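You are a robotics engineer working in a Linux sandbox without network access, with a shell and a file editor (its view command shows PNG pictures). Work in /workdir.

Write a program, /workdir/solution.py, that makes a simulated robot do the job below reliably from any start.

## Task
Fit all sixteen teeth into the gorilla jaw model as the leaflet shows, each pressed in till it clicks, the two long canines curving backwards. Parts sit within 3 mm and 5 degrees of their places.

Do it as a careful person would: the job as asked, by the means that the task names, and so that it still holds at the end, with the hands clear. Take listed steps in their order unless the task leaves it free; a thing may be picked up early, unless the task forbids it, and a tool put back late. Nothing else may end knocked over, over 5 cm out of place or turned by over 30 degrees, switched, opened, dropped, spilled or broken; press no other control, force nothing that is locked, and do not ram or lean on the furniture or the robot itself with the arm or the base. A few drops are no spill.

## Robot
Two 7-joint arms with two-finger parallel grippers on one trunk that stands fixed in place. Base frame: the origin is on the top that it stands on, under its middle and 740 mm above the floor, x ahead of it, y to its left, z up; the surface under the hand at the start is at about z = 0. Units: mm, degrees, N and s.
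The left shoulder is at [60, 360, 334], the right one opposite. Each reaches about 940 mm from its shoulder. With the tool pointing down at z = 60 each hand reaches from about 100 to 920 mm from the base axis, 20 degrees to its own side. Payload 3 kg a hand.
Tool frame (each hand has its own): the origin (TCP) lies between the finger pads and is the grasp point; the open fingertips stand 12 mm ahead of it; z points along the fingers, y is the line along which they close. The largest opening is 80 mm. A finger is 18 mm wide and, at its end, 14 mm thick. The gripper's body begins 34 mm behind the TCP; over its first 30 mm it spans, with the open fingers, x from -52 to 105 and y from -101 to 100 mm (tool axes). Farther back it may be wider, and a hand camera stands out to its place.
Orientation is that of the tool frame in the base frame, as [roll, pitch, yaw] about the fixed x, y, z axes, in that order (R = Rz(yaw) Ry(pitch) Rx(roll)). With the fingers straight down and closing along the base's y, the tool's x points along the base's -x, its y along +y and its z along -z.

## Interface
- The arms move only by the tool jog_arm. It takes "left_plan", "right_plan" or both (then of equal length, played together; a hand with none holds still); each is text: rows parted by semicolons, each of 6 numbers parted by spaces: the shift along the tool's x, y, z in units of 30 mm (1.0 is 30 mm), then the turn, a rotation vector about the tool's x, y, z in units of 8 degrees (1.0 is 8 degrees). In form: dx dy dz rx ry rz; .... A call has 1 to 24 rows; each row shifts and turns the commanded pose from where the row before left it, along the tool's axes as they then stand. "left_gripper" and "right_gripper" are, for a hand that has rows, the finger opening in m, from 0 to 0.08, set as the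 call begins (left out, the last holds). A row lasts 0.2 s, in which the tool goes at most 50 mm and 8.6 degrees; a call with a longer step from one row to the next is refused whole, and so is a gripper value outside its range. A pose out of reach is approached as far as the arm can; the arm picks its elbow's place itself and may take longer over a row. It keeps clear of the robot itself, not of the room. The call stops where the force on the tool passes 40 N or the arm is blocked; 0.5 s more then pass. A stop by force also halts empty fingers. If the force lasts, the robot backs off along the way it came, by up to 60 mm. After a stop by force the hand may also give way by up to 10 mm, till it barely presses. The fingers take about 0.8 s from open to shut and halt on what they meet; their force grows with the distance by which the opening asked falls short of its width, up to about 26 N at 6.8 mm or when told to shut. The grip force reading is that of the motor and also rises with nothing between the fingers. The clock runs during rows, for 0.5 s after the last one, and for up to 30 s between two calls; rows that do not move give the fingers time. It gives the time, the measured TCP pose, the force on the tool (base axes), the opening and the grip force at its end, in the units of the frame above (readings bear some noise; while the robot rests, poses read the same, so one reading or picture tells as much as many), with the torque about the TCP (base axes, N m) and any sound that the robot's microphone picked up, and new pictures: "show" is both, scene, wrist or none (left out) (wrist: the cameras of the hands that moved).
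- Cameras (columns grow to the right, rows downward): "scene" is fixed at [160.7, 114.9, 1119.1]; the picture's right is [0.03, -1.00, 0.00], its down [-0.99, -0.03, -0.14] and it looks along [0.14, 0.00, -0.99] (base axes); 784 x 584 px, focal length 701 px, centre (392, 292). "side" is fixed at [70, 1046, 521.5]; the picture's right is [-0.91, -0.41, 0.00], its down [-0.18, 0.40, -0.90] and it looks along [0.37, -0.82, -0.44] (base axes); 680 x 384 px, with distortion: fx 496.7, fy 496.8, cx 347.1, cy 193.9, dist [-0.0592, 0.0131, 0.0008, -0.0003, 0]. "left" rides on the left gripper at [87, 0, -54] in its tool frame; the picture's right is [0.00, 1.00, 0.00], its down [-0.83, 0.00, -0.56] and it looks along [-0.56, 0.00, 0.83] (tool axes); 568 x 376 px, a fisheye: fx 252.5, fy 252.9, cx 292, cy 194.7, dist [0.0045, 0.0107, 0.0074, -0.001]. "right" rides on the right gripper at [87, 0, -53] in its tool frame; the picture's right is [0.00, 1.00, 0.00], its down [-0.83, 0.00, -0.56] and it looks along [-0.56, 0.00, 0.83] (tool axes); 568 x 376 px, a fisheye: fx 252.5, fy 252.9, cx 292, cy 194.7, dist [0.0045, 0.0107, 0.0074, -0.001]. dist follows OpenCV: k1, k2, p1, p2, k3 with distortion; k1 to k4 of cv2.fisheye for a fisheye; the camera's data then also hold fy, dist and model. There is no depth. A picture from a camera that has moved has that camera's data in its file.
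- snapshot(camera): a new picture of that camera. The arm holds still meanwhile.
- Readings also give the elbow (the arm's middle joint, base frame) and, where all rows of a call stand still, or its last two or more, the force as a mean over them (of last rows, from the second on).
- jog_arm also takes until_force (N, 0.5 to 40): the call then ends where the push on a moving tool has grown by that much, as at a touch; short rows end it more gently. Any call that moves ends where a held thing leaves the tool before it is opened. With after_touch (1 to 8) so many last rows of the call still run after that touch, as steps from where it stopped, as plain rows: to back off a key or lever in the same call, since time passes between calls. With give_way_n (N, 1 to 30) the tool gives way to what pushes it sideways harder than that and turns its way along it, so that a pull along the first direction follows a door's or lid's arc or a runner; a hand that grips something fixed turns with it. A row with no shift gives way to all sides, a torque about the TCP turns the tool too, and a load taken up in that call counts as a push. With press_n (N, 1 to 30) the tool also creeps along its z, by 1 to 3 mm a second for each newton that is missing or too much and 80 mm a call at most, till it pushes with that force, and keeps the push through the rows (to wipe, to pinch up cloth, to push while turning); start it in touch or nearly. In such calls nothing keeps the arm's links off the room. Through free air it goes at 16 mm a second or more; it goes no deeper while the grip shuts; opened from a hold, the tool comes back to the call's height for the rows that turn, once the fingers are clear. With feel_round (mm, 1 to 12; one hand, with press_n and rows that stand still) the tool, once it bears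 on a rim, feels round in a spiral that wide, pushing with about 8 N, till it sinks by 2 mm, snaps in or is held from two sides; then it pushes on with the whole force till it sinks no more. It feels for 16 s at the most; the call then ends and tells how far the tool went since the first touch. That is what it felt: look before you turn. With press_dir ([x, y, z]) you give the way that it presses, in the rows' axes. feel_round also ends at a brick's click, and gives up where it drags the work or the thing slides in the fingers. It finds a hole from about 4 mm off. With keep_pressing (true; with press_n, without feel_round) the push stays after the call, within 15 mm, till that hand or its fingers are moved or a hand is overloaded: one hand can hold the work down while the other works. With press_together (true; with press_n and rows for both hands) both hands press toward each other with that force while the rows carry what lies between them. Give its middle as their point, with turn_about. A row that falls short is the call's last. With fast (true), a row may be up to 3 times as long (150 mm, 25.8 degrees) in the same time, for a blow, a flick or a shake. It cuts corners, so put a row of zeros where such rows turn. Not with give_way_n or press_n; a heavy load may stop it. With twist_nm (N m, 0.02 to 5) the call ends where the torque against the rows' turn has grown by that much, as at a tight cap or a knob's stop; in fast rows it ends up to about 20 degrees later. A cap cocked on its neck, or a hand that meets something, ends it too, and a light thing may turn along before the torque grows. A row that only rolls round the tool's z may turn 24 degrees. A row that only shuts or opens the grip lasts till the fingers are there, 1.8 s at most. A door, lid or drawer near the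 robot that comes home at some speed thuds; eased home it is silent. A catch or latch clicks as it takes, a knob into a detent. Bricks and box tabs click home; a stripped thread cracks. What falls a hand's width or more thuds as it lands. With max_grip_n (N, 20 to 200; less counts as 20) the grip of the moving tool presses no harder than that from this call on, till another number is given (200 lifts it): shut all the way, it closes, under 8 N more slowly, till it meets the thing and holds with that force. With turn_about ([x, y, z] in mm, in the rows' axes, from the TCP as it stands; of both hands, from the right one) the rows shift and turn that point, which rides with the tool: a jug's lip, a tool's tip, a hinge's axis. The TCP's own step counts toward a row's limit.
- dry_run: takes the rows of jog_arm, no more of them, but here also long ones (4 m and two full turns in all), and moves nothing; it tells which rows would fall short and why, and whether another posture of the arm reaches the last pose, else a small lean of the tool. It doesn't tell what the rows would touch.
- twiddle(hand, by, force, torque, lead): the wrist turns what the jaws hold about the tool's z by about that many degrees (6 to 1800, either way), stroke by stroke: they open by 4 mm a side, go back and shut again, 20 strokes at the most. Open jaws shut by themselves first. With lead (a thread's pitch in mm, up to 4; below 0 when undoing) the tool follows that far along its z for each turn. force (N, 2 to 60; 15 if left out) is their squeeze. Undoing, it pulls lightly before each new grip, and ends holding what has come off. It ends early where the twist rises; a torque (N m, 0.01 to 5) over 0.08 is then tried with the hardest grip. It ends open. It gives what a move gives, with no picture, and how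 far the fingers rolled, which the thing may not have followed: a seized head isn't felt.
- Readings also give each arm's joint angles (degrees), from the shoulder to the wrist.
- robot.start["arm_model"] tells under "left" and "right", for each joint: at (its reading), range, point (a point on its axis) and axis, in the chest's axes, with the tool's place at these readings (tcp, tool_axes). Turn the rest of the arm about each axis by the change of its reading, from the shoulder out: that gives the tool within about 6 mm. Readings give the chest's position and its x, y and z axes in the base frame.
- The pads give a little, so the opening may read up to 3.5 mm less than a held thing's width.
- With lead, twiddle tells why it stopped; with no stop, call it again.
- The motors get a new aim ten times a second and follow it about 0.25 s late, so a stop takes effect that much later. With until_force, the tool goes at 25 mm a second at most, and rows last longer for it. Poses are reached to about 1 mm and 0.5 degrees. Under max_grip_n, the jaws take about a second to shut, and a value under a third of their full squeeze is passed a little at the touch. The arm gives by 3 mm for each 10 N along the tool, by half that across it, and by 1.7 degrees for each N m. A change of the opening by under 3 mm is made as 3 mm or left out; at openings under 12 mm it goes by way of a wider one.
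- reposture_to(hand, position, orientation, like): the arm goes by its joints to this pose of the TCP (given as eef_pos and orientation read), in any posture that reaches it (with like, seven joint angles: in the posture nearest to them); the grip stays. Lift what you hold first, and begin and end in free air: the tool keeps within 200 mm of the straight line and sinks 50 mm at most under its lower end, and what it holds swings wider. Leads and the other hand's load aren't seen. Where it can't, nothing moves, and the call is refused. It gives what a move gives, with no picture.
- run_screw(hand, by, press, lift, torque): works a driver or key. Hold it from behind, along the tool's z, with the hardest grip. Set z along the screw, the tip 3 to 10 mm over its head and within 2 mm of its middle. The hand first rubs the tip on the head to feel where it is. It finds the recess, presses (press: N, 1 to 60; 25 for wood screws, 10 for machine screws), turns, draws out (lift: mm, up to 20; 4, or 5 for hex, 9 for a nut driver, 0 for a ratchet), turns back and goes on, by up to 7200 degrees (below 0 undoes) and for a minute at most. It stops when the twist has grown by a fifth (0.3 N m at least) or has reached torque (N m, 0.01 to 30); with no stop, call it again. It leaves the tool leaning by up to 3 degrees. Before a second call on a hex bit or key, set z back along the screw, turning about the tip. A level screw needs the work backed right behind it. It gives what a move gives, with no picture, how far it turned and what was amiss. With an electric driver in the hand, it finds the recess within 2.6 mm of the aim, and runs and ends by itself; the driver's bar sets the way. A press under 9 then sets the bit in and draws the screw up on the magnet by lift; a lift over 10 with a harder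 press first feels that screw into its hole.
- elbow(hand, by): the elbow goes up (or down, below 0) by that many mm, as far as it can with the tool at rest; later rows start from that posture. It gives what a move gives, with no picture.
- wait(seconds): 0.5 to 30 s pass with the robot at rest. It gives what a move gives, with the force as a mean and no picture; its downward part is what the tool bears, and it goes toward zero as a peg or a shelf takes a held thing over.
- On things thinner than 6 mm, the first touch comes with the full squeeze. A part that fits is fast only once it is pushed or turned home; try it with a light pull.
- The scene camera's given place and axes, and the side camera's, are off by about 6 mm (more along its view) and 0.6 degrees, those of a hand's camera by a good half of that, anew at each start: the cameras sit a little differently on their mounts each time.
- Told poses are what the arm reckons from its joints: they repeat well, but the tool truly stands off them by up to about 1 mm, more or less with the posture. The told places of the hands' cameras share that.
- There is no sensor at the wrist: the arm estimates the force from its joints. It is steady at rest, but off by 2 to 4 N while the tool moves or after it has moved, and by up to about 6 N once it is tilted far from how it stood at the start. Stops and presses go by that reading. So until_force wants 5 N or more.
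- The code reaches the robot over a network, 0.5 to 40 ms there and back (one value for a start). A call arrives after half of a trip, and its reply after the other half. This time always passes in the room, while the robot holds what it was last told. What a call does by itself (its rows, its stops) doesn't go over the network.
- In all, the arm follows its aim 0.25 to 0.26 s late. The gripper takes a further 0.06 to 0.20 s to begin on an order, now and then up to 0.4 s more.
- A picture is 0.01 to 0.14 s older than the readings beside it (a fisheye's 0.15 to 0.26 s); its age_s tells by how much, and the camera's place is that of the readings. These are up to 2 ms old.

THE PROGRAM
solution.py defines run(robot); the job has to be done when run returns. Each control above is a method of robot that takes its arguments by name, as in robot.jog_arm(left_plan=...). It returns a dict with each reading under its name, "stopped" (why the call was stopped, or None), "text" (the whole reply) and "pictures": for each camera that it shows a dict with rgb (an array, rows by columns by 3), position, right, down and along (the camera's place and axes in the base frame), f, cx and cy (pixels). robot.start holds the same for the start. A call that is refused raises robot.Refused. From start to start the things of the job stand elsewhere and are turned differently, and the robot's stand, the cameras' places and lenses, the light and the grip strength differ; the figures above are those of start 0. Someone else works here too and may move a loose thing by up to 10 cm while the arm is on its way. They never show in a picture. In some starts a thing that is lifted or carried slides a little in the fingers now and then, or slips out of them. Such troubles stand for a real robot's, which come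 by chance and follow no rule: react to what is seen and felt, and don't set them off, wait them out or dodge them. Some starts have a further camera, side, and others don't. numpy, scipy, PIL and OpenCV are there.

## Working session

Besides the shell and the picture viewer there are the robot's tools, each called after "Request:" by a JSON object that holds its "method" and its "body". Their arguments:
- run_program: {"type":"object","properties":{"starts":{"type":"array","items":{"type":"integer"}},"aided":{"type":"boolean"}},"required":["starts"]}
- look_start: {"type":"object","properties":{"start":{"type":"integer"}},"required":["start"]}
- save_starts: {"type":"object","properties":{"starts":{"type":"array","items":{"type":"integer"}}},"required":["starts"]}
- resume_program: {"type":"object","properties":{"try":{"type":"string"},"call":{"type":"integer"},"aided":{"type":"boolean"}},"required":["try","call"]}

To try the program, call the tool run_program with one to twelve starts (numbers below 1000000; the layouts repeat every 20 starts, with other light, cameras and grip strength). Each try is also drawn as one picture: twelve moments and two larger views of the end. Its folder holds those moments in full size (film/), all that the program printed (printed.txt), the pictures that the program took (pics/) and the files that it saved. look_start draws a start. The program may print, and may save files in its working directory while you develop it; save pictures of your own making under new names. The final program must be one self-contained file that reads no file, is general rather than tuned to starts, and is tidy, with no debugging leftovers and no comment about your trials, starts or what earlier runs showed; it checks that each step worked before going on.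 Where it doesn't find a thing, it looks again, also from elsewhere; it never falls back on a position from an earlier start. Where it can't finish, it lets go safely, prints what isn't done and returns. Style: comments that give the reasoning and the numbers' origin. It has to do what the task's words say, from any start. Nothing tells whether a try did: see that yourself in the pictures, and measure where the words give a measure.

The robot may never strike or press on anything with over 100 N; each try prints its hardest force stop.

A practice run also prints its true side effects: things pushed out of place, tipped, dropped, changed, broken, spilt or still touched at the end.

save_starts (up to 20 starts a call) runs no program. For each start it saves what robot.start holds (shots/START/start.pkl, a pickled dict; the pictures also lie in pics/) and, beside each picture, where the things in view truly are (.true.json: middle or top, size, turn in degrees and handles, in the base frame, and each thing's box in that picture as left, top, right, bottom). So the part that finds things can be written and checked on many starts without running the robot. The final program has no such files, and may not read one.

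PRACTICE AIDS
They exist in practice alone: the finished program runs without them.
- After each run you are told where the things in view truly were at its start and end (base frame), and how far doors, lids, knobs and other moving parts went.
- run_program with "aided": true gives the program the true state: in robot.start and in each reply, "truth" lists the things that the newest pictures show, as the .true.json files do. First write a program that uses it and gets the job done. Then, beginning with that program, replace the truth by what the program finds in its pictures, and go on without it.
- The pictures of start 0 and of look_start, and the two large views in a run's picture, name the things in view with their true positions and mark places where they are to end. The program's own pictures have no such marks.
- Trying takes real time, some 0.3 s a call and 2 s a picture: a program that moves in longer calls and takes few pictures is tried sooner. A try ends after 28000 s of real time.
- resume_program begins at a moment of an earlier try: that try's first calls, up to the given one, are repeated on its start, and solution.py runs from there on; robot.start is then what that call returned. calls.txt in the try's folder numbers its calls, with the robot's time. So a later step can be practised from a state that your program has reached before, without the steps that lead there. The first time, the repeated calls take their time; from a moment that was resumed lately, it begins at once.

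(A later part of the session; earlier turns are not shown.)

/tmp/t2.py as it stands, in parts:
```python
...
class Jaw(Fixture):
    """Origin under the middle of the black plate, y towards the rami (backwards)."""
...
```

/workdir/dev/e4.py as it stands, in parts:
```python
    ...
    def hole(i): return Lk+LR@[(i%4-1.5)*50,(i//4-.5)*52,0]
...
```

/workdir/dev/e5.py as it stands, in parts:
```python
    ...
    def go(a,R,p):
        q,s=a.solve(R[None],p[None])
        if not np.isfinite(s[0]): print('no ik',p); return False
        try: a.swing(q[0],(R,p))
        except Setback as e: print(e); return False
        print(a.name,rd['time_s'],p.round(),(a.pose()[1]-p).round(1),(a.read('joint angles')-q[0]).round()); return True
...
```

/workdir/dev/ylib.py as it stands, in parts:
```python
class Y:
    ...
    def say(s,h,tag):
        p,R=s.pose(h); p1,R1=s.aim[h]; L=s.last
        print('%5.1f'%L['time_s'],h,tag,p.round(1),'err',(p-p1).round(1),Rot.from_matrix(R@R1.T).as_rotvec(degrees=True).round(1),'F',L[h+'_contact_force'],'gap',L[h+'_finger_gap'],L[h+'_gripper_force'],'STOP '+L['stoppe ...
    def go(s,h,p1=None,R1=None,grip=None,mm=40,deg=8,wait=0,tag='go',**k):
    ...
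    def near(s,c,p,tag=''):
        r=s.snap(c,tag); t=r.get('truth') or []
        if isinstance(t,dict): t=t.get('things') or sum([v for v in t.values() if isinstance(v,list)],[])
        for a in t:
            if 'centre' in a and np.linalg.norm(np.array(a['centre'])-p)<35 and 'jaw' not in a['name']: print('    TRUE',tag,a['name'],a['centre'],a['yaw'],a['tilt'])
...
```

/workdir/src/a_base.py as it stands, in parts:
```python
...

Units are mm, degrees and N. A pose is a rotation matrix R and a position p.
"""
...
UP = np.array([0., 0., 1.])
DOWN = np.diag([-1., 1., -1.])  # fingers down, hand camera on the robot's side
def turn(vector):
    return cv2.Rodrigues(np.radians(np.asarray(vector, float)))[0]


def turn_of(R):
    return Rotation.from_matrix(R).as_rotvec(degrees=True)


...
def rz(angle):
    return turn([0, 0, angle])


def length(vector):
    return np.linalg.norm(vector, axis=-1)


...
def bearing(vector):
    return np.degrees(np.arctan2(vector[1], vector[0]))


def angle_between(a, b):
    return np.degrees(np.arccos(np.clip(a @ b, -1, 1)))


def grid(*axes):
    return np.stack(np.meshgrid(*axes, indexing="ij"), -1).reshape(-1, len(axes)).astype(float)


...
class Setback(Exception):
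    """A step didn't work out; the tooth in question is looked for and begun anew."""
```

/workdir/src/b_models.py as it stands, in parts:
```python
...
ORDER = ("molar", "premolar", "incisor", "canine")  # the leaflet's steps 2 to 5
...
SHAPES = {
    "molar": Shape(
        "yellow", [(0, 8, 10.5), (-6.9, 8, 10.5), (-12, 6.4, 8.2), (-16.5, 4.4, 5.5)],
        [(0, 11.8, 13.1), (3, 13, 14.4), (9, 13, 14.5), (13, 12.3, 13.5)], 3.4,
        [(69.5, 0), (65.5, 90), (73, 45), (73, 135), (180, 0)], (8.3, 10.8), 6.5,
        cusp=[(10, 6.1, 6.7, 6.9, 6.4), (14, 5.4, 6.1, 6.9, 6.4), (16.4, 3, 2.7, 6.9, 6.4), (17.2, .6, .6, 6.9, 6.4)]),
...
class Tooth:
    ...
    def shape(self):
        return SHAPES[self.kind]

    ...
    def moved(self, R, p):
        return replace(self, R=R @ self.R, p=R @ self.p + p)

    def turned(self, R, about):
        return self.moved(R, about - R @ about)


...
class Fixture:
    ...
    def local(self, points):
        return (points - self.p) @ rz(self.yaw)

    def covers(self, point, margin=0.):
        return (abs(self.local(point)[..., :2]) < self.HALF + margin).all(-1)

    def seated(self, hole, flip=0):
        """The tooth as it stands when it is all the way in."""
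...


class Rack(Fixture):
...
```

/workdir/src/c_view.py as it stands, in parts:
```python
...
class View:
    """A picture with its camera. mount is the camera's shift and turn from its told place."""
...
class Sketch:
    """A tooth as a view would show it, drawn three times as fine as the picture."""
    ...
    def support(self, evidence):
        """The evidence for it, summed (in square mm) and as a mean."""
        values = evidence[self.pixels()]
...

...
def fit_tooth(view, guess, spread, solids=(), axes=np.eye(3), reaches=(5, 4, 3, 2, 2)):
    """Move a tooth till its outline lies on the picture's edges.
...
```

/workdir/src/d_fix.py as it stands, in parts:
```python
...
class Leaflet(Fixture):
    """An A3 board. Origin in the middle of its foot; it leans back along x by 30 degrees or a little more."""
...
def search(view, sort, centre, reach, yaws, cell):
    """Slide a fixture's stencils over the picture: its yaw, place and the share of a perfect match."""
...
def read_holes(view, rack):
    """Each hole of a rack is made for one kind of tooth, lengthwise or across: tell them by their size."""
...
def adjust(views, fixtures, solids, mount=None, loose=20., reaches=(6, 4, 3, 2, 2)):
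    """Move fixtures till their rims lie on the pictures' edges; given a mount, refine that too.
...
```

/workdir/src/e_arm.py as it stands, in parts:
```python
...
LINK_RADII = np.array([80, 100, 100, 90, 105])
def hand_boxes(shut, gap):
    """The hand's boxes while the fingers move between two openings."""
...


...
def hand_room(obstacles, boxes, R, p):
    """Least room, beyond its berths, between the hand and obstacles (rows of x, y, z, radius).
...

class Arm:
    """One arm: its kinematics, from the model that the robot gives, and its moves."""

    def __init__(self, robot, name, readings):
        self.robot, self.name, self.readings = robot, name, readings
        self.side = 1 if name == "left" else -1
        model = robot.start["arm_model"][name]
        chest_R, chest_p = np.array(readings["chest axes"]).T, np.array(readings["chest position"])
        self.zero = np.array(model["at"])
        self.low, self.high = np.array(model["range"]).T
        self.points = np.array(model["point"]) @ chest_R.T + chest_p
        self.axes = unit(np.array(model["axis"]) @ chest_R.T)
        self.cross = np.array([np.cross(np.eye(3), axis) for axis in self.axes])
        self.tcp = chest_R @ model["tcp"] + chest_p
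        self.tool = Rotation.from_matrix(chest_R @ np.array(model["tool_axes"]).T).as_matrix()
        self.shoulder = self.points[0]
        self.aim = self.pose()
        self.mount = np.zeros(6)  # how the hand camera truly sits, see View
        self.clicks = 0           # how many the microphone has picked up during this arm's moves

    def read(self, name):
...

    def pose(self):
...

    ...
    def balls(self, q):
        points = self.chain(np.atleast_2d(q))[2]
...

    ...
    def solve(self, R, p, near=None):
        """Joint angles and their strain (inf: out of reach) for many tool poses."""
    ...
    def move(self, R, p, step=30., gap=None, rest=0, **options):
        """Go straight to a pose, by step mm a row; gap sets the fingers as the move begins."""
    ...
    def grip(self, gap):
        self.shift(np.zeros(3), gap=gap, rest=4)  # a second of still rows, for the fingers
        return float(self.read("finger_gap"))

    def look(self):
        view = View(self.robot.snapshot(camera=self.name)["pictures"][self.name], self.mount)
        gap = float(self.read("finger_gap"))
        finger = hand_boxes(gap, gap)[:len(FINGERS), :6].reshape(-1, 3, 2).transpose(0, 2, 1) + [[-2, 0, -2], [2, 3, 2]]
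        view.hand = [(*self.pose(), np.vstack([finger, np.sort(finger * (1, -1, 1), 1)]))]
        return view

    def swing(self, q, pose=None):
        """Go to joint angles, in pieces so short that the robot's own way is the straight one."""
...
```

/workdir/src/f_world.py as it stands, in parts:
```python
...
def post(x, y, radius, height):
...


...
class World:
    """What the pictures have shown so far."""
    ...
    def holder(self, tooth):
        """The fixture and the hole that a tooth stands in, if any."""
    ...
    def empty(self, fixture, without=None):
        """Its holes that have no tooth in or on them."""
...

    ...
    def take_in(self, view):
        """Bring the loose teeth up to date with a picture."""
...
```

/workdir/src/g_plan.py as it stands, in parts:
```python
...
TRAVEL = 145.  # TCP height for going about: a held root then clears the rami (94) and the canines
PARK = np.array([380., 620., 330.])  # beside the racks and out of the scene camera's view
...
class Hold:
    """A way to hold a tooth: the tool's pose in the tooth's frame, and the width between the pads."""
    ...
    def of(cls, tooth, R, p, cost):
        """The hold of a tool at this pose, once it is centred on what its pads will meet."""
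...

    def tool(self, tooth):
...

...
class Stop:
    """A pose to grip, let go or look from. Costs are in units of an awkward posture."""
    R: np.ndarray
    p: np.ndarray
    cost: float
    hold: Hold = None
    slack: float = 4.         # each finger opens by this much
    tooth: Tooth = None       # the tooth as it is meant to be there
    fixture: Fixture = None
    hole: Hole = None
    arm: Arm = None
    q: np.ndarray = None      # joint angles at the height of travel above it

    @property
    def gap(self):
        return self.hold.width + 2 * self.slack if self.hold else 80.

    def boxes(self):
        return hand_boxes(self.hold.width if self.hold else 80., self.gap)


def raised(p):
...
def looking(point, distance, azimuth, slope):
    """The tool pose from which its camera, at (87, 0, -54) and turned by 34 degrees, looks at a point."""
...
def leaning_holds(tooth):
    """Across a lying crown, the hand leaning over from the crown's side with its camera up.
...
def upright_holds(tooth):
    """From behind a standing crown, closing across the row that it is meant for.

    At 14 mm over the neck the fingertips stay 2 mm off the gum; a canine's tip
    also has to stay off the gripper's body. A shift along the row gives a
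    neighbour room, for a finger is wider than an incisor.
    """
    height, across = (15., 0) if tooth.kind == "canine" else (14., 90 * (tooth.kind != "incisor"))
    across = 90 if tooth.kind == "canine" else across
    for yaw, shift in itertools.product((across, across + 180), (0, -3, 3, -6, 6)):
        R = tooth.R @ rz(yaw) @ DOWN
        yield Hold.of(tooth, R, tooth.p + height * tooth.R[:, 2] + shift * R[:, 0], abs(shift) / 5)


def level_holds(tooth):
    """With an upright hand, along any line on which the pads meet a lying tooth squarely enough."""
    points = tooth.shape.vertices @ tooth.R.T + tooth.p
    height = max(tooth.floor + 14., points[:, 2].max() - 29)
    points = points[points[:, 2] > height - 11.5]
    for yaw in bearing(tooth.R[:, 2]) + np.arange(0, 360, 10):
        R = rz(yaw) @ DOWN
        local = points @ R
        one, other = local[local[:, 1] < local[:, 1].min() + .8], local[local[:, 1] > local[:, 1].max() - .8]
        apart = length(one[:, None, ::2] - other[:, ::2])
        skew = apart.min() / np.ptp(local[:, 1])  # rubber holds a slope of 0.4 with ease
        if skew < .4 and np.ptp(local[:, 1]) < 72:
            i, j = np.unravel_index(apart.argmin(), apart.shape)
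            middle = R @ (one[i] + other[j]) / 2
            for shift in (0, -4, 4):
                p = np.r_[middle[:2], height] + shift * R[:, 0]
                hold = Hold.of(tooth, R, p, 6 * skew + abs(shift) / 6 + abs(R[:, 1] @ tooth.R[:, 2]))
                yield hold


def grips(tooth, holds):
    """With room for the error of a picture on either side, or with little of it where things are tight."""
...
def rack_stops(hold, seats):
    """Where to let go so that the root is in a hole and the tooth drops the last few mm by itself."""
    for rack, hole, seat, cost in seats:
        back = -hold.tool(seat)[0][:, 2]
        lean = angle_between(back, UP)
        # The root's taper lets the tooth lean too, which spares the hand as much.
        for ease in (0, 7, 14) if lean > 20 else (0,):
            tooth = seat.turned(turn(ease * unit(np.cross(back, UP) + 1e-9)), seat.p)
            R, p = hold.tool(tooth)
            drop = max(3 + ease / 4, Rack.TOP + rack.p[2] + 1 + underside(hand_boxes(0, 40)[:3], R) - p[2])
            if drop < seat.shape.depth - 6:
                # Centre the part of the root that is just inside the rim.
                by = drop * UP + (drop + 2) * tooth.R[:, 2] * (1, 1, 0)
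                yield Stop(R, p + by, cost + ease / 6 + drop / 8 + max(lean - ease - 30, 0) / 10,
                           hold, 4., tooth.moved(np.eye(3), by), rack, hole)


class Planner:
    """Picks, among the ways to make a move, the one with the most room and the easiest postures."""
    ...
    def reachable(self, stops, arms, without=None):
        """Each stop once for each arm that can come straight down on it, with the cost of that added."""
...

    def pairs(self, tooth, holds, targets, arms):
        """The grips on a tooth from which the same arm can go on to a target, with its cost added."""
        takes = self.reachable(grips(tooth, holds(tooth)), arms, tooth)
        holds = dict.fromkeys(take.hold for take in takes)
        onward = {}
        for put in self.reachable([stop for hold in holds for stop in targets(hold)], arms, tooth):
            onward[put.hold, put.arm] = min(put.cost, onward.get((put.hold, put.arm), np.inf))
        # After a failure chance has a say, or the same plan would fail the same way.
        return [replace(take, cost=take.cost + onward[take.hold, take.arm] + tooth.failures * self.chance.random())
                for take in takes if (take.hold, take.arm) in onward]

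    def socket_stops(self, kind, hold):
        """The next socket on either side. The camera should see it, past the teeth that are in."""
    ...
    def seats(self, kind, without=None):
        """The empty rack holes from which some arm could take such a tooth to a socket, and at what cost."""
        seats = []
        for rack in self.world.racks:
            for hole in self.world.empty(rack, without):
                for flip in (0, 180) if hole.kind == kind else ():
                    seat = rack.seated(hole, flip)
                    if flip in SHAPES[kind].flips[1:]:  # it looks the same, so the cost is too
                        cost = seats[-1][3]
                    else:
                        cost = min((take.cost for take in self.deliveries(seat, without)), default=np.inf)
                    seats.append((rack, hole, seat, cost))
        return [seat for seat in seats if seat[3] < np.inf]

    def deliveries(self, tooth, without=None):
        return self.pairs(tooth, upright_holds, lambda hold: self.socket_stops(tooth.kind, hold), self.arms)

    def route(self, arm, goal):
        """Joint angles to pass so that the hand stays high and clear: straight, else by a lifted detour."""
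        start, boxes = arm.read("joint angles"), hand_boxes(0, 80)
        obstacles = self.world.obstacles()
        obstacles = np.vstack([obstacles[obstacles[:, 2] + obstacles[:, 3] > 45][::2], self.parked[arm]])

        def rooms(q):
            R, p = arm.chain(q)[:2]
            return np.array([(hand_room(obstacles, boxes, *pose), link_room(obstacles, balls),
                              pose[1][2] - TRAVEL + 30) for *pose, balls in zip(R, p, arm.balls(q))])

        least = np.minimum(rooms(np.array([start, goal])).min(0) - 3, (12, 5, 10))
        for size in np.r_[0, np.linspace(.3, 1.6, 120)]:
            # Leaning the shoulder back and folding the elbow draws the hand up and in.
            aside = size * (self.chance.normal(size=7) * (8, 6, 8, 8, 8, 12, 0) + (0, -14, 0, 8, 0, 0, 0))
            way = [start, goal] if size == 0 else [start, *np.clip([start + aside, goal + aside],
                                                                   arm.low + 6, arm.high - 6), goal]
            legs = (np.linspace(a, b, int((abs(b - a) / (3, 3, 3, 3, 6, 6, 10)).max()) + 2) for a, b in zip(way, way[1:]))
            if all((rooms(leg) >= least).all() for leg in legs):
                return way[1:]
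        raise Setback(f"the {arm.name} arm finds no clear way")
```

```bash
cd /workdir/src; python - <<'E'
s=open('g_plan.py').read()
s=s.replace("self.deliveries(seat, without))","self.deliveries(seat))").replace("def deliveries(self, tooth, without=None):","def deliveries(self, tooth):")
s=s.replace('''    height, across = (15., 0) if tooth.kind == "canine" else (14., 90 * (tooth.kind != "incisor"))
    across = 90 if tooth.kind == "canine" else across
''','''    height, across = 15. if tooth.kind == "canine" else 14., 0 if tooth.kind == "incisor" else 90
''')
s=s.replace('''                hold = Hold.of(tooth, R, p, 6 * skew + abs(shift) / 6 + abs(R[:, 1] @ tooth.R[:, 2]))
                yield hold
''','''                yield Hold.of(tooth, R, p, 6 * skew + abs(shift) / 6 + abs(R[:, 1] @ tooth.R[:, 2]))
''')
s=s.replace('''        takes = self.reachable(grips(tooth, holds(tooth)), arms, tooth)
        holds = dict.fromkeys(take.hold for take in takes)
        onward = {}
        for put in self.reachable([stop for hold in holds for stop in targets(hold)], arms, tooth):
            onward[put.hold, put.arm] = min(put.cost, onward.get((put.hold, put.arm), np.inf))
''','''        takes = self.reachable(grips(tooth, holds(tooth)), arms, tooth)
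        onward = self.onward(dict.fromkeys(take.hold for take in takes), targets, arms, tooth)
''')
s=s.replace('''    def pairs(self, tooth, holds, targets, arms):''','''    def onward(self, holds, targets, arms, tooth):
        """For each hold and arm, the cost of its best target."""
        puts = self.reachable([stop for hold in holds for stop in targets(hold)], arms, tooth)
        return {(put.hold, put.arm): put.cost for put in sorted(puts, key=lambda put: -put.cost)}

    def pairs(self, tooth, holds, targets, arms):''')
s=s.replace('''    def route(self, arm, goal):''','''    def clearings(self, near, without=None):
        """The nearest places on the table with room all round for a tooth and the fingers."""
        obstacles, places = self.world.obstacles(without), grid(np.arange(200, 641, 30), np.arange(-660, 661, 30), [0])
        obstacles = obstacles[obstacles[:, 2] < 150][::3]
        room = (length(places[:, None, :2] - obstacles[:, :2]) - obstacles[:, 3]).min(1)
        cost = length(places[:, :2] - near[:2]) / 150 + np.maximum(90 - room, 0) / 20
        free = (room > 45) & ~np.any([fixture.covers(places, 30) for fixture in self.world.fixtures], 0)
        return [(places[i], cost[i]) for i in np.argsort(cost) if free[i]]

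    def spots(self, tooth):
        """Ways to lay a tooth on a clearing from which it can then be stood up with ease."""
        flat, seats, spots = tooth.moved(np.eye(3), -tooth.floor * UP), self.seats(tooth.kind, tooth), []
        options = [(replace(flat.turned(rz(heading), flat.middle), floor=0.), place, cost)
                   for place, cost in self.clearings(tooth.p, tooth)[:60:4] for heading in range(0, 360, 30)]
        options = [(t.moved(np.eye(3), (place - t.middle) * (1, 1, 0)), cost) for t, place, cost in options]
        onward = self.onward(list(leaning_holds(tooth)), lambda hold: rack_stops(hold, seats), self.arms, tooth)
        for arm in self.arms:
            cost, hold = min(((cost, hold) for (hold, by), cost in onward.items() if by is arm),
                             key=lambda pair: pair[0] + pair[1].cost, default=(0, None))
            takes = self.reachable([Stop(*hold.tool(t), cost + more, hold, 12., t) for t, more in options]
                                   if hold else [], [arm], tooth)
            spots += [(take.tooth, take.cost) for take in sorted(takes, key=lambda take: take.cost)[:8]]
        return spots or options[::7]

    def route(self, arm, goal):''')
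open('g_plan.py','w').write(s)
E
cat > h_job.py <<'E'
# ---------------------------------------------------------------- the job

TOUCH = 10.  # N; the force reading is off by up to 6 N with nothing touched


class Job:
    def __init__(self, robot):
        self.robot, readings = robot, dict(robot.start)
        self.arms = [Arm(robot, name, readings) for name in ("left", "right")]
        self.world = self.planner = None
        self.hints = []  # where a tooth was last seen before it went missing

    # ------------------------------------------------------------ going about

    def rise(self, arm):
        if arm.aim[1][2] < TRAVEL - 1:
            self.checked(arm, arm.move(arm.aim[0], raised(arm.aim[1])))

    @staticmethod
    def checked(arm, reply):
        if reply["stopped"] or length(arm.pose()[1] - arm.aim[1]) > 4:
            raise Setback(f"the {arm.name} arm didn't get there: {reply['stopped']}")

    def travel(self, stop):
        """Up, and over to the place above a stop. The other arm waits aside."""
        for arm in sorted(self.arms, key=lambda arm: arm is stop.arm):
            goal = stop if arm is stop.arm else arm.rest
            if length(arm.aim[1] - raised(goal.p)) > 3 or length(turn_of(arm.aim[0].T @ goal.R)) > 1:
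                self.rise(arm)
                *detour, last = self.planner.route(arm, goal.q)
                for q in detour:
                    arm.swing(q)
                arm.swing(last, (goal.R, raised(goal.p)))

    def hover(self, stop, height, gap=None):
        """Come to at least this height over a stop and take a picture."""
        self.travel(stop)
        boxes = stop.boxes() if gap is None else hand_boxes(0, gap)
        obstacles, p = self.world.obstacles(stop.tooth), stop.p + height * UP
        while p[2] < TRAVEL and hand_room(obstacles, boxes, stop.R, p) < 5:
            p = p + 10 * UP
        self.checked(stop.arm, stop.arm.move(stop.R, p, gap=gap, rest=3))  # rest: the picture is a little old
        return stop.arm.look()

    def look_at(self, point, arms, distance=250., azimuth=0., slope=85.):
        """A picture of a point, from as near this direction as an arm can go."""
        stops = [Stop(*looking(point, distance + back, azimuth + aside, slope - flatter),
                      abs(aside) / 15 + flatter / 8 + back / 20)
                 for aside in range(-150, 181, 30) for flatter in (0, 15, 30) for back in (0, 60)]
        stop = self.planner.best([stop for stop in stops if stop.p[2] >= TRAVEL], arms)
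        if stop is None:
            raise Setback("no arm can look there")
        return self.hover(stop, 0., 80.)

    # ------------------------------------------------------------ seeing

    def survey(self):
        """Find the fixtures in the scene picture, then everything more exactly with the hands."""
        for arm in self.arms:  # over the leaflet, which is 260 mm high, and aside
            self.checked(arm, arm.move(DOWN, np.r_[arm.aim[1][:2], 380.]))
        for arm in self.arms:
            p = PARK * (1, arm.side, 1)
            arm.swing(arm.solve(DOWN[None], p[None])[0][0], (DOWN, p))
        scene = View(self.robot.snapshot(camera="scene")["pictures"]["scene"])
        jaw = Jaw(*search(scene, Jaw, (400, 0), (280, 450), range(0, 360, 3), 4)[:2], Jaw.SOCKETS)
        racks = [Rack(*search(scene, Rack, (400, jaw.p[1] + arm.side * 330), (280, 260), range(0, 180, 3), 4)[:2], [])
                 for arm in self.arms]
        leaflet = Leaflet(*search(scene, Leaflet, (580, 0), (160, 450), range(-20, 21, 2), 5)[:2], [])
        self.world = world = World(jaw, racks, leaflet)
        if "side" in self.robot.start["pictures"]:
            x, y, z = self.robot.start["pictures"]["side"]["position"]
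            world.furniture = np.vstack([world.furniture, post(x, y, 50, z + 40)])
        self.planner = Planner(world, self.arms)
        for arm, rack in zip(self.arms, racks):
            self.survey_side(arm, rack)

    def survey_side(self, arm, rack):
        """Look at the jaw and a rack from all round; their rims also tell how the camera sits on the hand."""
        world, jaw = self.world, self.world.jaw
        views = [self.look_at(jaw.p + 50 * UP, [arm], 230, azimuth * arm.side, slope)
                 for azimuth, slope in ((0, 70), (-70, 60), (60, 80))]
        before = jaw.p
        jaw.yaw, jaw.p, _ = search(views[0], Jaw, jaw.p, (36, 36), jaw.yaw + np.arange(-4, 5), 1.5)
        arm.mount = adjust(views, [(jaw, jaw.holes)], world.solids, arm.mount)[0]
        if arm is self.arms[0]:  # the scene camera errs alike for all that it shows
            for fixture in (world.leaflet, *world.racks):
                fixture.p = fixture.p + (jaw.p - before) * (1, 1, 0)
        views.append(self.look_at(rack.p, [arm], 290))
        rack.yaw, rack.p, _ = search(views[-1], Rack, rack.p, (36, 36), rack.yaw + np.arange(-4, 5), 1.5)
        adjust(views[-1:], [(rack, [])], world.solids)
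        rack.holes = read_holes(views[-1], rack)
        # From over its corners, for a rack hides the teeth that lie against it.
        views += [self.look_at(rack.p + (x, y * arm.side, 0), [arm], 270)
                  for x, y in ((90, -130), (-70, -130), (-70, 130), (90, 130))]
        arm.mount, met = adjust(views, [(jaw, jaw.holes), (rack, rack.holes)], world.solids, arm.mount, 3., (3, 2, 2))
        if (met[:, 1] < .6 * met[:, 0]).any():
            raise Setback("the jaw or a rack isn't where it seemed to be")
        for view in views:
            world.take_in(view)

    def refresh(self, view, fixture, point):
        """Refit a fixture to the rims near a point. False where they don't show as they should."""
        holes = [hole for hole in self.world.empty(fixture)
                 if length(fixture.local(point)[:2] - (hole.x, hole.y)) < 80]
        before = fixture.yaw, fixture.p
        (seen, met), = adjust([view], [(fixture, holes)], self.world.solids, loose=2., reaches=(5, 4, 3, 2))[1]
        if seen < 8 or met < .55 * seen:
            fixture.yaw, fixture.p = before
        return met >= .55 * seen

    def find_again(self, fixture, arm):
        """Look for a fixture that has been moved, by 10 cm at the most."""
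        view = self.look_at(fixture.p + fixture.TOP * UP, [arm], 330)
        fixture.yaw, fixture.p, _ = search(view, type(fixture), fixture.p, (130, 130),
                                           fixture.yaw + np.arange(-40, 41, 2), 2)
        adjust([view], [(fixture, self.world.empty(fixture))], self.world.solids)
        self.world.take_in(view)

    def missing(self, kind):
        """How many teeth of a kind are neither fitted nor known to be anywhere."""
        return (sum(s.kind == kind and s not in self.world.fitted for s in self.world.jaw.holes)
                - sum(t.kind == kind and t.trust > .3 for t in self.world.teeth))

    def seek(self, enough, round_=0):
        """Look where a tooth was lost, at all that is doubtful, and then everywhere, till enough are known."""
        world, looked = self.world, []
        everywhere = list(grid([260, 420, 570], np.arange(-600, 601, 200), [0]))
        while not enough():
            doubtful = [t.middle for t in world.teeth if t.trust <= .3] + [s[:3] for s in world.strays]
            here = (self.hints or [world.jaw.p])[-1]
            points = [(p, 200.) for p in sorted(doubtful, key=lambda p: length(p - here))] + [
                (p, 300.) for p in self.hints[::-1] + sorted(everywhere, key=lambda p: length(p - here))]
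            points = [(p, d) for p, d in points if all(length((p - q)[:2]) > 30 or d < e for q, e in looked)]
            if not points:
                break
            looked.append(points[0])
            try:
                world.take_in(self.look_at(points[0][0], self.arms, points[0][1], 120. * round_))
            except Setback:
                continue
        self.hints = []

    def in_hand(self, view, arm, kind, hold):
        """The hold as the picture shows it; the tooth may have slid or turned between the pads."""
        R, p = arm.pose()
        guess, spread, best = hold.tooth(kind, R, p), (2, .5, 2, 3, 8, 3), (0, None)
        guesses = [guess]
        for wide in (False, True):
            if wide:
                guesses = [guess.turned(turn(roll * guess.R[:, 2]), guess.p).turned(turn(pitch * R[:, 1]), guess.middle)
                           .moved(np.eye(3), R @ (x, 0, z)) for x, z, pitch, roll in itertools.product(
                               range(-12, 13, 4), range(-8, 17, 4), range(-45, 46, 15), (0, -40, 40))]
                guesses = sorted(guesses, key=lambda t: -Sketch(view, t).support(view.evidence)[0])[:8]
            for tooth in guesses:
                tooth, met = fit_tooth(view, tooth, spread, axes=R, reaches=(8, 6, 4, 3, 2))
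                best = max(best, (met * Sketch(view, tooth).support(view.evidence)[1], tooth), key=lambda b: b[0])
            if best[0] > (.25 if wide else .55):
                tooth = best[1]
                return Hold(tooth.R.T @ R, (p - tooth.p) @ tooth.R, hold.width)
        raise Setback(f"the {kind} doesn't show in the hand")

    # ------------------------------------------------------------ taking and bringing

    @staticmethod
    def holding(arm):
        return 8 < arm.read("finger_gap") < 70 and arm.loaded  # an incisor, the thinnest, reads 14

    @staticmethod
    def close_to(stop, old):
        return (stop.arm is old.arm and length((stop.p - old.p)[:2]) < 15
                and length(turn_of(stop.R.T @ old.R)) < 20)

    def take(self, tooth, plan):
        """Grip a tooth. plan gives the possible grips, and is asked again once it has been seen from close by."""
        world, stop = self.world, min(plan(tooth), key=self.planner.effort)
        for _ in range(3):
            arm, fixture = stop.arm, world.holder(tooth)[0]
            view = self.hover(stop, 55., 80.)
            if fixture and not self.refresh(view, fixture, tooth.p):
                self.find_again(fixture, arm)
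                raise Setback("a rack or the jaw has been moved")
            tooth.trust = 0.
            world.take_in(view)
            same = [t for t in world.teeth if length(t.middle - tooth.middle) < 20 and t.trust > .4]
            if not same or same[0].kind != tooth.kind:
                self.hints.append(tooth.middle)
                raise Setback(f"the {tooth.kind} isn't where it was")
            tooth, old = same[0], stop
            stop = min(plan(tooth), key=self.planner.effort, default=None)
            if stop is None:
                raise Setback(f"from close by, there is no room to take the {tooth.kind}")
            if self.close_to(stop, old):
                break
        else:
            raise Setback(f"the plan for the {tooth.kind} doesn't settle")
        tooth.failures += 1  # till it is shown otherwise
        self.checked(arm, arm.move(stop.R, np.r_[stop.p[:2], arm.aim[1][2]], gap=stop.gap, rest=4))
        self.checked(arm, arm.move(stop.R, stop.p, until_force=TOUCH))
        width = arm.grip(0)
        world.teeth.remove(tooth)
        self.hints.append(tooth.middle)
        arm.loaded = True
        if not 2 * tooth.shape.half.min() - 5 < width < stop.hold.width + 3:
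            arm.release(stop.gap)
            raise Setback(f"the fingers missed the {tooth.kind}")
        return tooth, stop

    def bring(self, tooth, take, targets):
        """Carry the held tooth over the best target and aim there from a picture; gives the stop to go down to."""
        arm, hold = take.arm, take.hold
        stop = self.planner.best(list(targets(hold)), [arm])
        for _ in range(3):
            if stop is None:
                raise Setback(f"the {tooth.kind} can't be brought anywhere as it is held")
            self.hints.append(stop.tooth.p)
            # With its tip 25 mm over the rim, the root doesn't hide the hole from the camera.
            old = stop
            view = self.hover(stop, stop.fixture.TOP + 25 + tooth.shape.depth - stop.tooth.p[2])
            if not self.holding(arm):
                raise Setback(f"the {tooth.kind} slipped out")
            hold = self.in_hand(view, arm, tooth.kind, hold)
            held = hold.tooth(tooth.kind, *arm.pose())
            view.hand.append((held.R, held.p, np.array([[held.shape.vertices.min(0), held.shape.vertices.max(0)]]) * .9))
            if not self.refresh(view, stop.fixture, stop.tooth.p):
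                self.find_again(stop.fixture, arm)
                old = replace(old, arm=None)
            stop = self.planner.best(list(targets(hold)), [arm])
            if stop and self.close_to(stop, old):
                self.checked(arm, arm.move(stop.R, np.r_[stop.p[:2], arm.aim[1][2]]))
                return stop
        raise Setback(f"the aim for the {tooth.kind} doesn't settle")

    def stand_up(self, tooth, seats):
        """From lying to standing in a rack."""
        def targets(hold):
            return rack_stops(hold, [(r, h, r.seated(h, flip), cost) for r, h, flip, cost in seats])

        tooth, take = self.take(tooth, lambda t: self.planner.pairs(t, leaning_holds, targets, self.arms))
        stop = self.bring(tooth, take, targets)
        arm = stop.arm
        arm.move(stop.R, stop.p, until_force=TOUCH)
        if arm.pose()[1][2] > stop.p[2] + 4:
            raise Setback(f"the {tooth.kind}'s root didn't enter the rack")
        arm.release(stop.gap)
        self.world.teeth.append(replace(stop.seat, trust=.5, failures=tooth.failures - 1))

    def fit(self, tooth):
        """From standing to its socket."""
        tooth, take = self.take(tooth, self.planner.deliveries)
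        stop = self.bring(tooth, take, lambda hold: self.planner.socket_stops(tooth.kind, hold))
        arm, clicks = stop.arm, stop.arm.clicks
        arm.move(stop.R, stop.p + 3 * UP, until_force=TOUCH)
        # The arm is a spring of 3 mm for each 10 N, so steps of 2 mm raise the push by 7 N each.
        for _ in range(14):
            force = arm.read("contact_force")
            if arm.clicks > clicks or force[2] > 32 or not self.holding(arm):
                break
            arm.shift(-2 * UP, step=1.)
        clicked, depth = arm.clicks > clicks, arm.pose()[1][2] - stop.p[2]
        if not clicked and depth > 8:
            raise Setback(f"the {tooth.kind}'s root didn't enter its socket")
        arm.move(*arm.pose())  # take the push off before the fingers let go
        arm.release(stop.gap)
        if not clicked:
            self.world.teeth.append(replace(stop.tooth, trust=.5, failures=tooth.failures))
            raise Setback(f"the {tooth.kind} didn't click")
        self.world.fitted.append(stop.hole)
        self.hints = []

    def shift(self, tooth, plan, targets):
        """From a tight place to a clearing."""
        tooth, take = self.take(tooth, plan)
        stop = self.planner.best(list(targets(take.hold)), [take.arm])
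        if stop is None:
            raise Setback(f"no clearing is in reach of the {tooth.kind}")
        self.set_down(stop)
        self.world.teeth.append(replace(stop.tooth, trust=.5, failures=tooth.failures))

    def set_down(self, stop):
        arm = stop.arm
        self.hints.append(stop.p)
        self.travel(stop)
        self.checked(arm, arm.move(stop.R, stop.p + 30 * UP))
        if not self.holding(arm):
            raise Setback("the tooth slipped out")
        arm.move(stop.R, stop.p, until_force=TOUCH)
        arm.release(stop.gap)
E
```

```text
(no output)
```

```bash
cd /workdir/src; python - <<'E'
s=open('g_plan.py').read()
s=s.replace('''    for rack, hole, seat, cost in seats:
        back =''','''    for rack, hole, flip, cost in seats:
        seat = rack.seated(hole, flip)
        back =''')
s=s.replace('''                           hold, 4., tooth.moved(np.eye(3), by), rack, hole)''','''                           hold, 4., seat, rack, hole, drop)''')
s=s.replace('''    tooth: Tooth = None       # the tooth as it is meant to be there
    fixture: Fixture = None
    hole: Hole = None
''','''    tooth: Tooth = None       # the tooth as it is, or is to be, at rest there
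    fixture: Fixture = None
    hole: Hole = None
    drop: float = 0.          # it is let go this much higher
''')
s=s.replace('''                    seat = rack.seated(hole, flip)
                    if flip in SHAPES[kind].flips[1:]:  # it looks the same, so the cost is too
                        cost = seats[-1][3]
                    else:
                        cost = min((take.cost for take in self.deliveries(seat)), default=np.inf)
                    seats.append((rack, hole, seat, cost))
''','''                    if flip not in SHAPES[kind].flips[1:]:  # else it looks the same, and costs the same
                        cost = min((take.cost for take in self.deliveries(rack.seated(hole, flip))), default=np.inf)
                    seats.append((rack, hole, flip, cost))
''')
open('g_plan.py','w').write(s)
s=open('e_arm.py').read()
s=s.replace('''    def look(self):''','''    def release(self, gap):
        self.grip(gap)
        self.loaded = False

    def holding(self):
        return self.loaded and self.read("finger_gap") > 8  # an incisor, the thinnest, reads 14

    def look(self):''')
s=s.replace("        self.clicks = 0  ","        self.loaded = False       # whether it has shut on a tooth and not opened since\n        self.clicks = 0  ")
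open('e_arm.py','w').write(s)
s=open('h_job.py').read()
s=s.replace('''    @staticmethod
    def holding(arm):
        return 8 < arm.read("finger_gap") < 70 and arm.loaded  # an incisor, the thinnest, reads 14

''','').replace("self.holding(arm)","arm.holding()")
s=s.replace("stop.fixture.TOP + 25 + tooth.shape.depth - stop.tooth.p[2])","25 + tooth.shape.depth - stop.drop)")
s=s.replace('''    def stand_up(self, tooth, seats):
        """From lying to standing in a rack."""
        def targets(hold):
            return rack_stops(hold, [(r, h, r.seated(h, flip), cost) for r, h, flip, cost in seats])

        tooth, take = self.take(tooth, lambda t: self.planner.pairs(t, leaning_holds, targets, self.arms))
''','''    def stand_up(self, tooth, plan, targets):
        """From lying to standing in a rack."""
        tooth, take = self.take(tooth, plan)
''').replace("replace(stop.seat,","replace(stop.tooth,")
s=s.replace('''    def fit(self, tooth):
        """From standing to its socket."""
        tooth, take = self.take(tooth, self.planner.deliveries)
        stop = self.bring(tooth, take, lambda hold: self.planner.socket_stops(tooth.kind, hold))
''','''    def fit(self, tooth, plan, targets):
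        """From standing to its socket."""
        tooth, take = self.take(tooth, plan)
        stop = self.bring(tooth, take, targets)
''')
s=s.replace("        self.hints = []  # where","        self.lost = dict.fromkeys(ORDER, 0)  # teeth that even a search of the whole table didn't turn up\n        self.hints = []  # where")
s=s.replace('''    def seek(self, enough, round_=0):
        """Look where a tooth was lost, at all that is doubtful, and then everywhere, till enough are known."""''','''    def seek(self, azimuth=0.):
        """Look at all that is doubtful, where a tooth was lost, and then everywhere, till none is missing."""''')
s=s.replace("        while not enough():","        while any(self.missing(kind) > self.lost[kind] for kind in ORDER):")
s=s.replace("points[0][1], 120. * round_))","points[0][1], azimuth))")
s=s.replace('''                continue
        self.hints = []
''','''                continue
        self.hints, self.lost = [], {kind: max(self.missing(kind), 0) for kind in ORDER}
''')
s+='''
    # ------------------------------------------------------------ the whole

    def moves(self, kind):
        """The moves that would bring a tooth of this kind nearer its socket, the more direct ones first.

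        Each group has rows of what to do, with which tooth, by which holds and to which targets.
        """
        world, planner = self.world, self.planner
        teeth = [tooth for tooth in world.teeth if tooth.kind == kind]
        yield [(self.fit, tooth, upright_holds, lambda hold: planner.socket_stops(kind, hold))
               for tooth in teeth if tooth.tilt < 30]
        seats = planner.seats(kind)
        yield [(self.stand_up, tooth, upright_holds if tooth.tilt < 30 else leaning_holds,
                lambda hold: rack_stops(hold, seats)) for tooth in teeth if tooth.tilt < 135]
        # A tooth in a tight place is laid on a clearing; failing that, one that is in its way.
        neighbours = [other for other in world.teeth if other not in teeth
                      and any(length(other.middle - tooth.middle) < 75 for tooth in teeth)]
        for tooth in sorted(teeth, key=lambda t: t.failures) + sorted(neighbours, key=lambda t: t.failures):
            spots = planner.spots(tooth) if tooth.tilt >= 30 else []
            yield [(self.shift, tooth, level_holds, lambda hold: [
                Stop(*hold.tool(spot), cost, hold, 4., spot) for spot, cost in spots])]

    def advance(self, kind):
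        """Make the best move for this kind. False where there is none."""
        for patience in (2, 5):  # a tooth that has failed twice waits till all else has been tried
            for group in self.moves(kind):
                options = []
                for move, tooth, holds, targets in group:
                    def plan(seen, holds=holds, targets=targets):
                        return self.planner.pairs(seen, holds, targets, self.arms)

                    takes = plan(tooth) if tooth.failures < patience else []
                    options += [(take.cost + tooth.failures, move, tooth, plan, targets) for take in takes]
                if options:
                    _, move, *details = min(options, key=lambda option: option[0])
                    move(*details)
                    return True
        return False

    def let_go(self):
        """Put down whatever a hand still holds."""
        for arm in self.arms:
            if arm.holding():
                hold = Hold(np.eye(3), np.zeros(3), float(arm.read("finger_gap")))
                stop = self.planner.best([Stop(rz(yaw) @ DOWN, place + 15 * UP, cost, hold, 10.)
                                          for place, cost in self.world.clearings(arm.aim[1])[:60:3]
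                                          for yaw in range(0, 360, 90)], [arm])
                if stop:
                    self.set_down(stop)
            elif arm.loaded:
                self.hints.append(arm.aim[1] * (1, 1, 0))
                self.rise(arm)
                arm.release(80.)

    def fit_all(self, kind):
        searches = 0
        for _ in range(60):
            if all(socket in self.world.fitted for socket in self.world.jaw.holes if socket.kind == kind):
                return
            try:
                self.let_go()
                self.seek(120. * searches)
                if not self.advance(kind):
                    searches += 1
                    if searches == 3:
                        return
                    self.lost[kind] = 0
                    for tooth in self.world.teeth:  # nothing can be done as things seem: look afresh
                        tooth.trust *= tooth.kind != kind
            except Setback as setback:
                print(f"Beginning anew: {setback}.")

    def run(self):
        self.survey()
        for kind in ORDER:
            self.fit_all(kind)
        self.let_go()
        for arm in self.arms:
            self.travel(arm.rest)
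        undone = [socket.kind for socket in self.world.jaw.holes if socket not in self.world.fitted]
        print(f"Not done: {', '.join(undone)}." if undone else "All sixteen teeth have clicked home.")


def run(robot):
    Job(robot).run()
'''
s=s.replace("self.world.clearings(","self.planner.clearings(")
open('h_job.py','w').write(s)
E
cat > ../dev/dbg.py <<'E'


# ---- DEBUG WRAPPER (development only)
import pickle, time, traceback, copy, io
np.set_printoptions(precision=1, suppress=True, linewidth=250)
STOP_AFTER = None
class _Done(Exception): pass
def run(robot):
    log = open('log.txt', 'w'); pics = []
    class Spy:
        Refused = robot.Refused; start = robot.start
        def __getattr__(s, name):
            def call(**kw):
                r = getattr(robot, name)(**kw); s.n += 1
                if name == 'snapshot':
                    cam = kw['camera']; tr = r.get('truth')
                    if tr is not None: s.truth = tr
                    w = job.world
                    pics.append(dict(cam=cam, n=s.n, pic=r['pictures'][cam], truth=tr, where=[f.name for f in traceback.extract_stack()[-7:-1]],
                        read={k: v for k, v in job.arms[0].readings.items() if k not in ('pictures', 'text', 'arm_model', 'truth')},
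                        mount={a.name: a.mount.copy() for a in job.arms}, world=dump(w)))
                    say(f'   [{s.n}] pic {len(pics)-1} {cam}')
                else:
                    h = 'left' if 'left_plan' in kw or kw.get('hand') == 'left' else 'right'
                    if r['stopped'] or r.get('heard') or s.verbose:
                        say(f"   [{s.n}] {name} {h} p={np.array(r[h+'_eef_pos'])} F={np.array(r[h+'_contact_force'])} gap={r[h+'_finger_gap']} heard={r.get('heard')} stop={r['stopped']}")
                return r
            return call
    def dump(w):
        if w is None: return None
        f = lambda x: (x.yaw, x.p.copy(), [(h.kind, h.x, h.y, h.yaw) for h in x.holes])
        return dict(jaw=f(w.jaw), racks=[f(r) for r in w.racks], leaflet=f(w.leaflet), fitted=[w.jaw.holes.index(h) for h in w.fitted],
                    teeth=[(t.kind, t.R, t.p, t.floor, t.trust, t.failures) for t in w.teeth], strays=list(w.strays), furniture=w.furniture)
    def say(*a): print(*a, file=log, flush=True)
    spy = Spy(); spy.__dict__.update(n=0, verbose=False, truth=None)
    job = Job(spy)
    def tstr(t): return f'{t.kind} mid={t.middle} tilt={t.tilt:.0f} head={bearing(t.R[:,2]):.0f} floor={t.floor} trust={t.trust:.2f} fail={t.failures}'
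    def sstr(s): return f'{s.arm.name} p={s.p} lean={angle_between(-s.R[:,2],UP):.0f} slack={s.slack} w={s.hold.width:.1f} cost={s.cost:.1f} drop={s.drop:.1f}' + (f' hole=({s.hole.x:.0f},{s.hole.y:.0f})' if s.hole else '')
    def err(t, fix=None):
        tr = [x for x in spy.truth or [] if 'tooth' in x['name']]
        if not tr: return ''
        V = t.shape.vertices; c = t.p + t.R @ ((V.max(0) + V.min(0)) / 2); x = min(tr, key=lambda x: length(c - x['centre']))
        return f" | err={c - x['centre']} true {x['name'][0]} tilt={x['tilt']}"
    def wrap(name, before=None, after=None, verbose=False):
        f = getattr(job, name)
        def g(*a, **k):
            if before: before(*a, **k)
            t0 = time.process_time()
            try: r = f(*a, **k)
            except Setback as e:
                if name in ('fit', 'stand_up', 'shift', 'let_go', 'look_at'): say('!! SETBACK', name, e)
                raise
            finally:
                if name in ('fit', 'stand_up', 'shift'): spy.verbose = False
            if after: after(r, *a, **k)
            return r
        setattr(job, name, g)
    for n in ('fit', 'stand_up', 'shift'):
        wrap(n, lambda t, *a, n=n: say(f"== {n} {tstr(t)} t={job.arms[0].readings['time_s']:.0f} cpu={time.process_time():.0f}"),
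             lambda r, *a: (_ for _ in ()).throw(_Done()) if STOP_AFTER and len(job.world.fitted) >= STOP_AFTER else None)
    wrap('take', after=lambda r, *a: say('  took', tstr(r[0]), sstr(r[1]), 'gap', r[1].arm.read('finger_gap'), err(r[0])))
    def brought(r, *a): say('  bring', sstr(r)); spy.verbose = True
    wrap('bring', after=brought)
    def inh(r, view, arm, kind, hold):
        t = r.tooth(kind, *arm.pose()); g = hold.tooth(kind, *arm.pose()); R = arm.pose()[0]
        say('  in hand: shift', (t.middle - g.middle) @ R, 'turn', turn_of(t.R @ g.R.T) @ R, 'support %.2f' % Sketch(view, t).support(view.evidence)[1], err(t))
    wrap('in_hand', after=inh)
    st = {}
    wrap('refresh', lambda v, f, p: st.update(p=f.p, yaw=f.yaw), lambda r, v, f, p: say('  refresh', type(f).__name__, r, f.p - st['p'], '%.2f' % (f.yaw - st['yaw'])))
    def surveyed(r):
        w = job.world; say('survey: jaw', w.jaw.p, w.jaw.yaw, 'mounts', [a.mount for a in job.arms], 'holes', [''.join(h.kind[0].upper() if h.yaw else h.kind[0] for h in r.holes) for r in w.racks], 'strays', len(w.strays))
        for t in w.teeth: say('   ', tstr(t))
        if STOP_AFTER == 0: job.seek(); raise _Done()
    wrap('survey', after=surveyed); wrap('let_go'); wrap('look_at')
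    try: job.run()
    except _Done: pass
    except Exception: traceback.print_exc(); say(traceback.format_exc())
    finally:
        pickle.dump(dict(pics=pics, world=dump(job.world), start={k: v for k, v in robot.start.items() if k != 'pictures'}), open('log.pkl', 'wb'))
        print('calls', spy.n, 'pics', len(pics), 'fitted', len(job.world.fitted), 'cpu %.0f' % time.process_time())
E
cat > ../dev/mk.sh <<'E'
#!/bin/bash
# mk.sh [stop_after]: build the debug solution
cd /workdir/src; cat a_base.py b_models.py c_view.py d_fix.py e_arm.py f_world.py g_plan.py h_job.py > /workdir/dev/core.py
cat /workdir/dev/core.py /workdir/dev/dbg.py | sed "s/^STOP_AFTER = None/STOP_AFTER = ${1:-None}/" > /workdir/solution.py
python -m pyflakes /workdir/dev/core.py 2>/dev/null || python -m py_compile /workdir/solution.py
E
chmod +x ../dev/mk.sh; ../dev/mk.sh 2; wc -l ../solution.py
```

```text
1756 ../solution.py
```

Request:
{"method": "run_program", "body": {"starts": [0], "aided": true}}

```text
start 0: the program ran to its end; ended at 9 s after 6 calls; force stops 0; side effects: none; picture: runs/007_start0/film.png
truly, at the start (base frame, mm): gorilla jaw model middle [263.0, 138.0, 47.0], turned 99.0 degrees; molar tooth middle [323.0, 343.0, 11.0], turned 59.0 degrees; incisor tooth middle [472.0, 367.0, 7.0], turned 156.0 degrees; canine tooth middle [468.0, 590.0, 11.0], turned 41.0 degrees; premolar tooth middle [476.0, 393.0, 10.0], turned 3.0 degrees; molar tooth middle [302.0, 430.0, 12.0], turned 6.0 degrees; incisor tooth middle [530.0, 376.0, 9.0], turned 90.0 degrees; molar tooth middle [339.0, 498.0, 12.0], turned -173.0 degrees; premolar tooth middle [511.0, 264.0, 10.0], turned 136.0 degrees; molar tooth middle [335.0, -188.0, 11.0], turned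 -134.0 degrees; premolar tooth middle [277.0, -150.0, 10.0], turned 123.0 degrees; incisor tooth middle [319.0, -27.0, 7.0], turned 150.0 degrees; molar tooth middle [524.0, -125.0, 11.0], turned -16.0 degrees; premolar tooth middle [515.0, -202.0, 10.0], turned -57.0 degrees; canine tooth middle [455.0, 91.0, 11.0], turned 175.0 degrees; molar tooth middle [533.0, 44.0, 11.0], turned 162.0 degrees
truly, at the end (base frame, mm): gorilla jaw model middle [263.0, 138.0, 47.0], turned 99.0 degrees; molar tooth middle [323.0, 343.0, 11.0], turned 59.0 degrees; incisor tooth middle [472.0, 367.0, 7.0], turned 156.0 degrees; canine tooth middle [468.0, 590.0, 11.0], turned 41.0 degrees; premolar tooth middle [476.0, 393.0, 10.0], turned 3.0 degrees; molar tooth middle [302.0, 430.0, 12.0], turned 6.0 degrees; incisor tooth middle [530.0, 376.0, 9.0], turned 90.0 degrees; molar tooth middle [339.0, 498.0, 12.0], turned -173.0 degrees; premolar tooth middle [511.0, 264.0, 10.0], turned 136.0 degrees; molar tooth middle [335.0, -188.0, 11.0], turned -134.0 degrees; premolar tooth middle [277.0, -150.0, 10.0], turned 123.0 degrees; incisor tooth middle [319.0, -27.0, 7.0], turned 150.0 degrees; molar tooth middle [524.0, -125.0, 11.0], turned -16.0 degrees; premolar tooth middle [515.0, -202.0, 10.0], turned -57.0 degrees; canine tooth middle [455.0, 91.0, 11.0], turned 175.0 degrees; molar tooth middle [533.0, 44.0, 11.0], turned 162.0 degrees
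Traceback (most recent call last):
  File "solution.py", line 1751, in run
    try: job.run()
         ~~~~~~~^^
  File "solution.py", line 1665, in run
    self.survey()
    ~~~~~~~~~~~^^
  File "solution.py", line 1725, in g
    try: r = f(*a, **k)
             ~^^^^^^^^^
  File "solution.py", line 1385, in survey
    self.survey_side(arm, rack)
    ~~~~~~~~~~~~~~~~^^^^^^^^^^^
  File "solution.py", line 1390, in survey_side
    views = [self.look_at(jaw.p + 50 * UP, [arm], 230, azimuth * arm.side, slope)
             ~~~~~~~~~~~~^^^^^^^^^^^^^^^^^^^^^^^^^^^^^^^^^^^^^^^^^^^^^^^^^^^^^^^^
  File "solution.py", line 1725, in g
    try: r = f(*a, **k)
             ~^^^^^^^^^
  File "solution.py", line 1360, in look_at
    stop = self.planner.best([stop for stop in stops if stop.p[2] >= TRAVEL], arms)
  File "solution.py", line 1223, in best
    return min(self.reachable(stops, arms), key=self.effort, default=None)
               ~~~~~~~~~~~~~~^^^^^^^^^^^^^
  File "solution.py", line 1212, in reachable
    if (row[1] < 12 and link_room(tall, np.array([low, high])) > 0
                        ~~~~~~~~~^^^^^^^^^^^^^^^^^^^^^^^^^^^^^
  File "solution.py", line 783, in link_room
    near = obstacles[obstacles[:, 2] + obstacles[:, 3] > (balls[:, 2] - LINK_RADII).min() - 30]
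                                                          ~~~~~~~~~~~~^~~~~~~~~~~~
ValueError: operands could not be broadcast together with shapes (2,3) (5,) 
calls 6 pics 1 fitted 0 cpu 1
```

```bash
cd /workdir/src; python - <<'E'
s=open('e_arm.py').read()
a=s.index("    near = obstacles[obstacles[:, 2] + obstacles[:, 3] > (balls"); b=s.index("class Arm:")
s=s[:a]+'''    low = (balls[..., 2] - LINK_RADII).min()
    near = obstacles[obstacles[:, 2] + obstacles[:, 3] > low - 30]
    return (length(balls[..., None, :] - near[:, :3]) - LINK_RADII[:, None] - near[:, 3]).min(initial=low)


'''+s[b:]
open('e_arm.py','w').write(s)
E
wc -l *.py; ../dev/mk.sh 2
```

```text
   80 a_base.py
  155 b_models.py
  344 c_view.py
  151 d_fix.py
  203 e_arm.py
  123 f_world.py
  253 g_plan.py
  367 h_job.py
 1676 total
```

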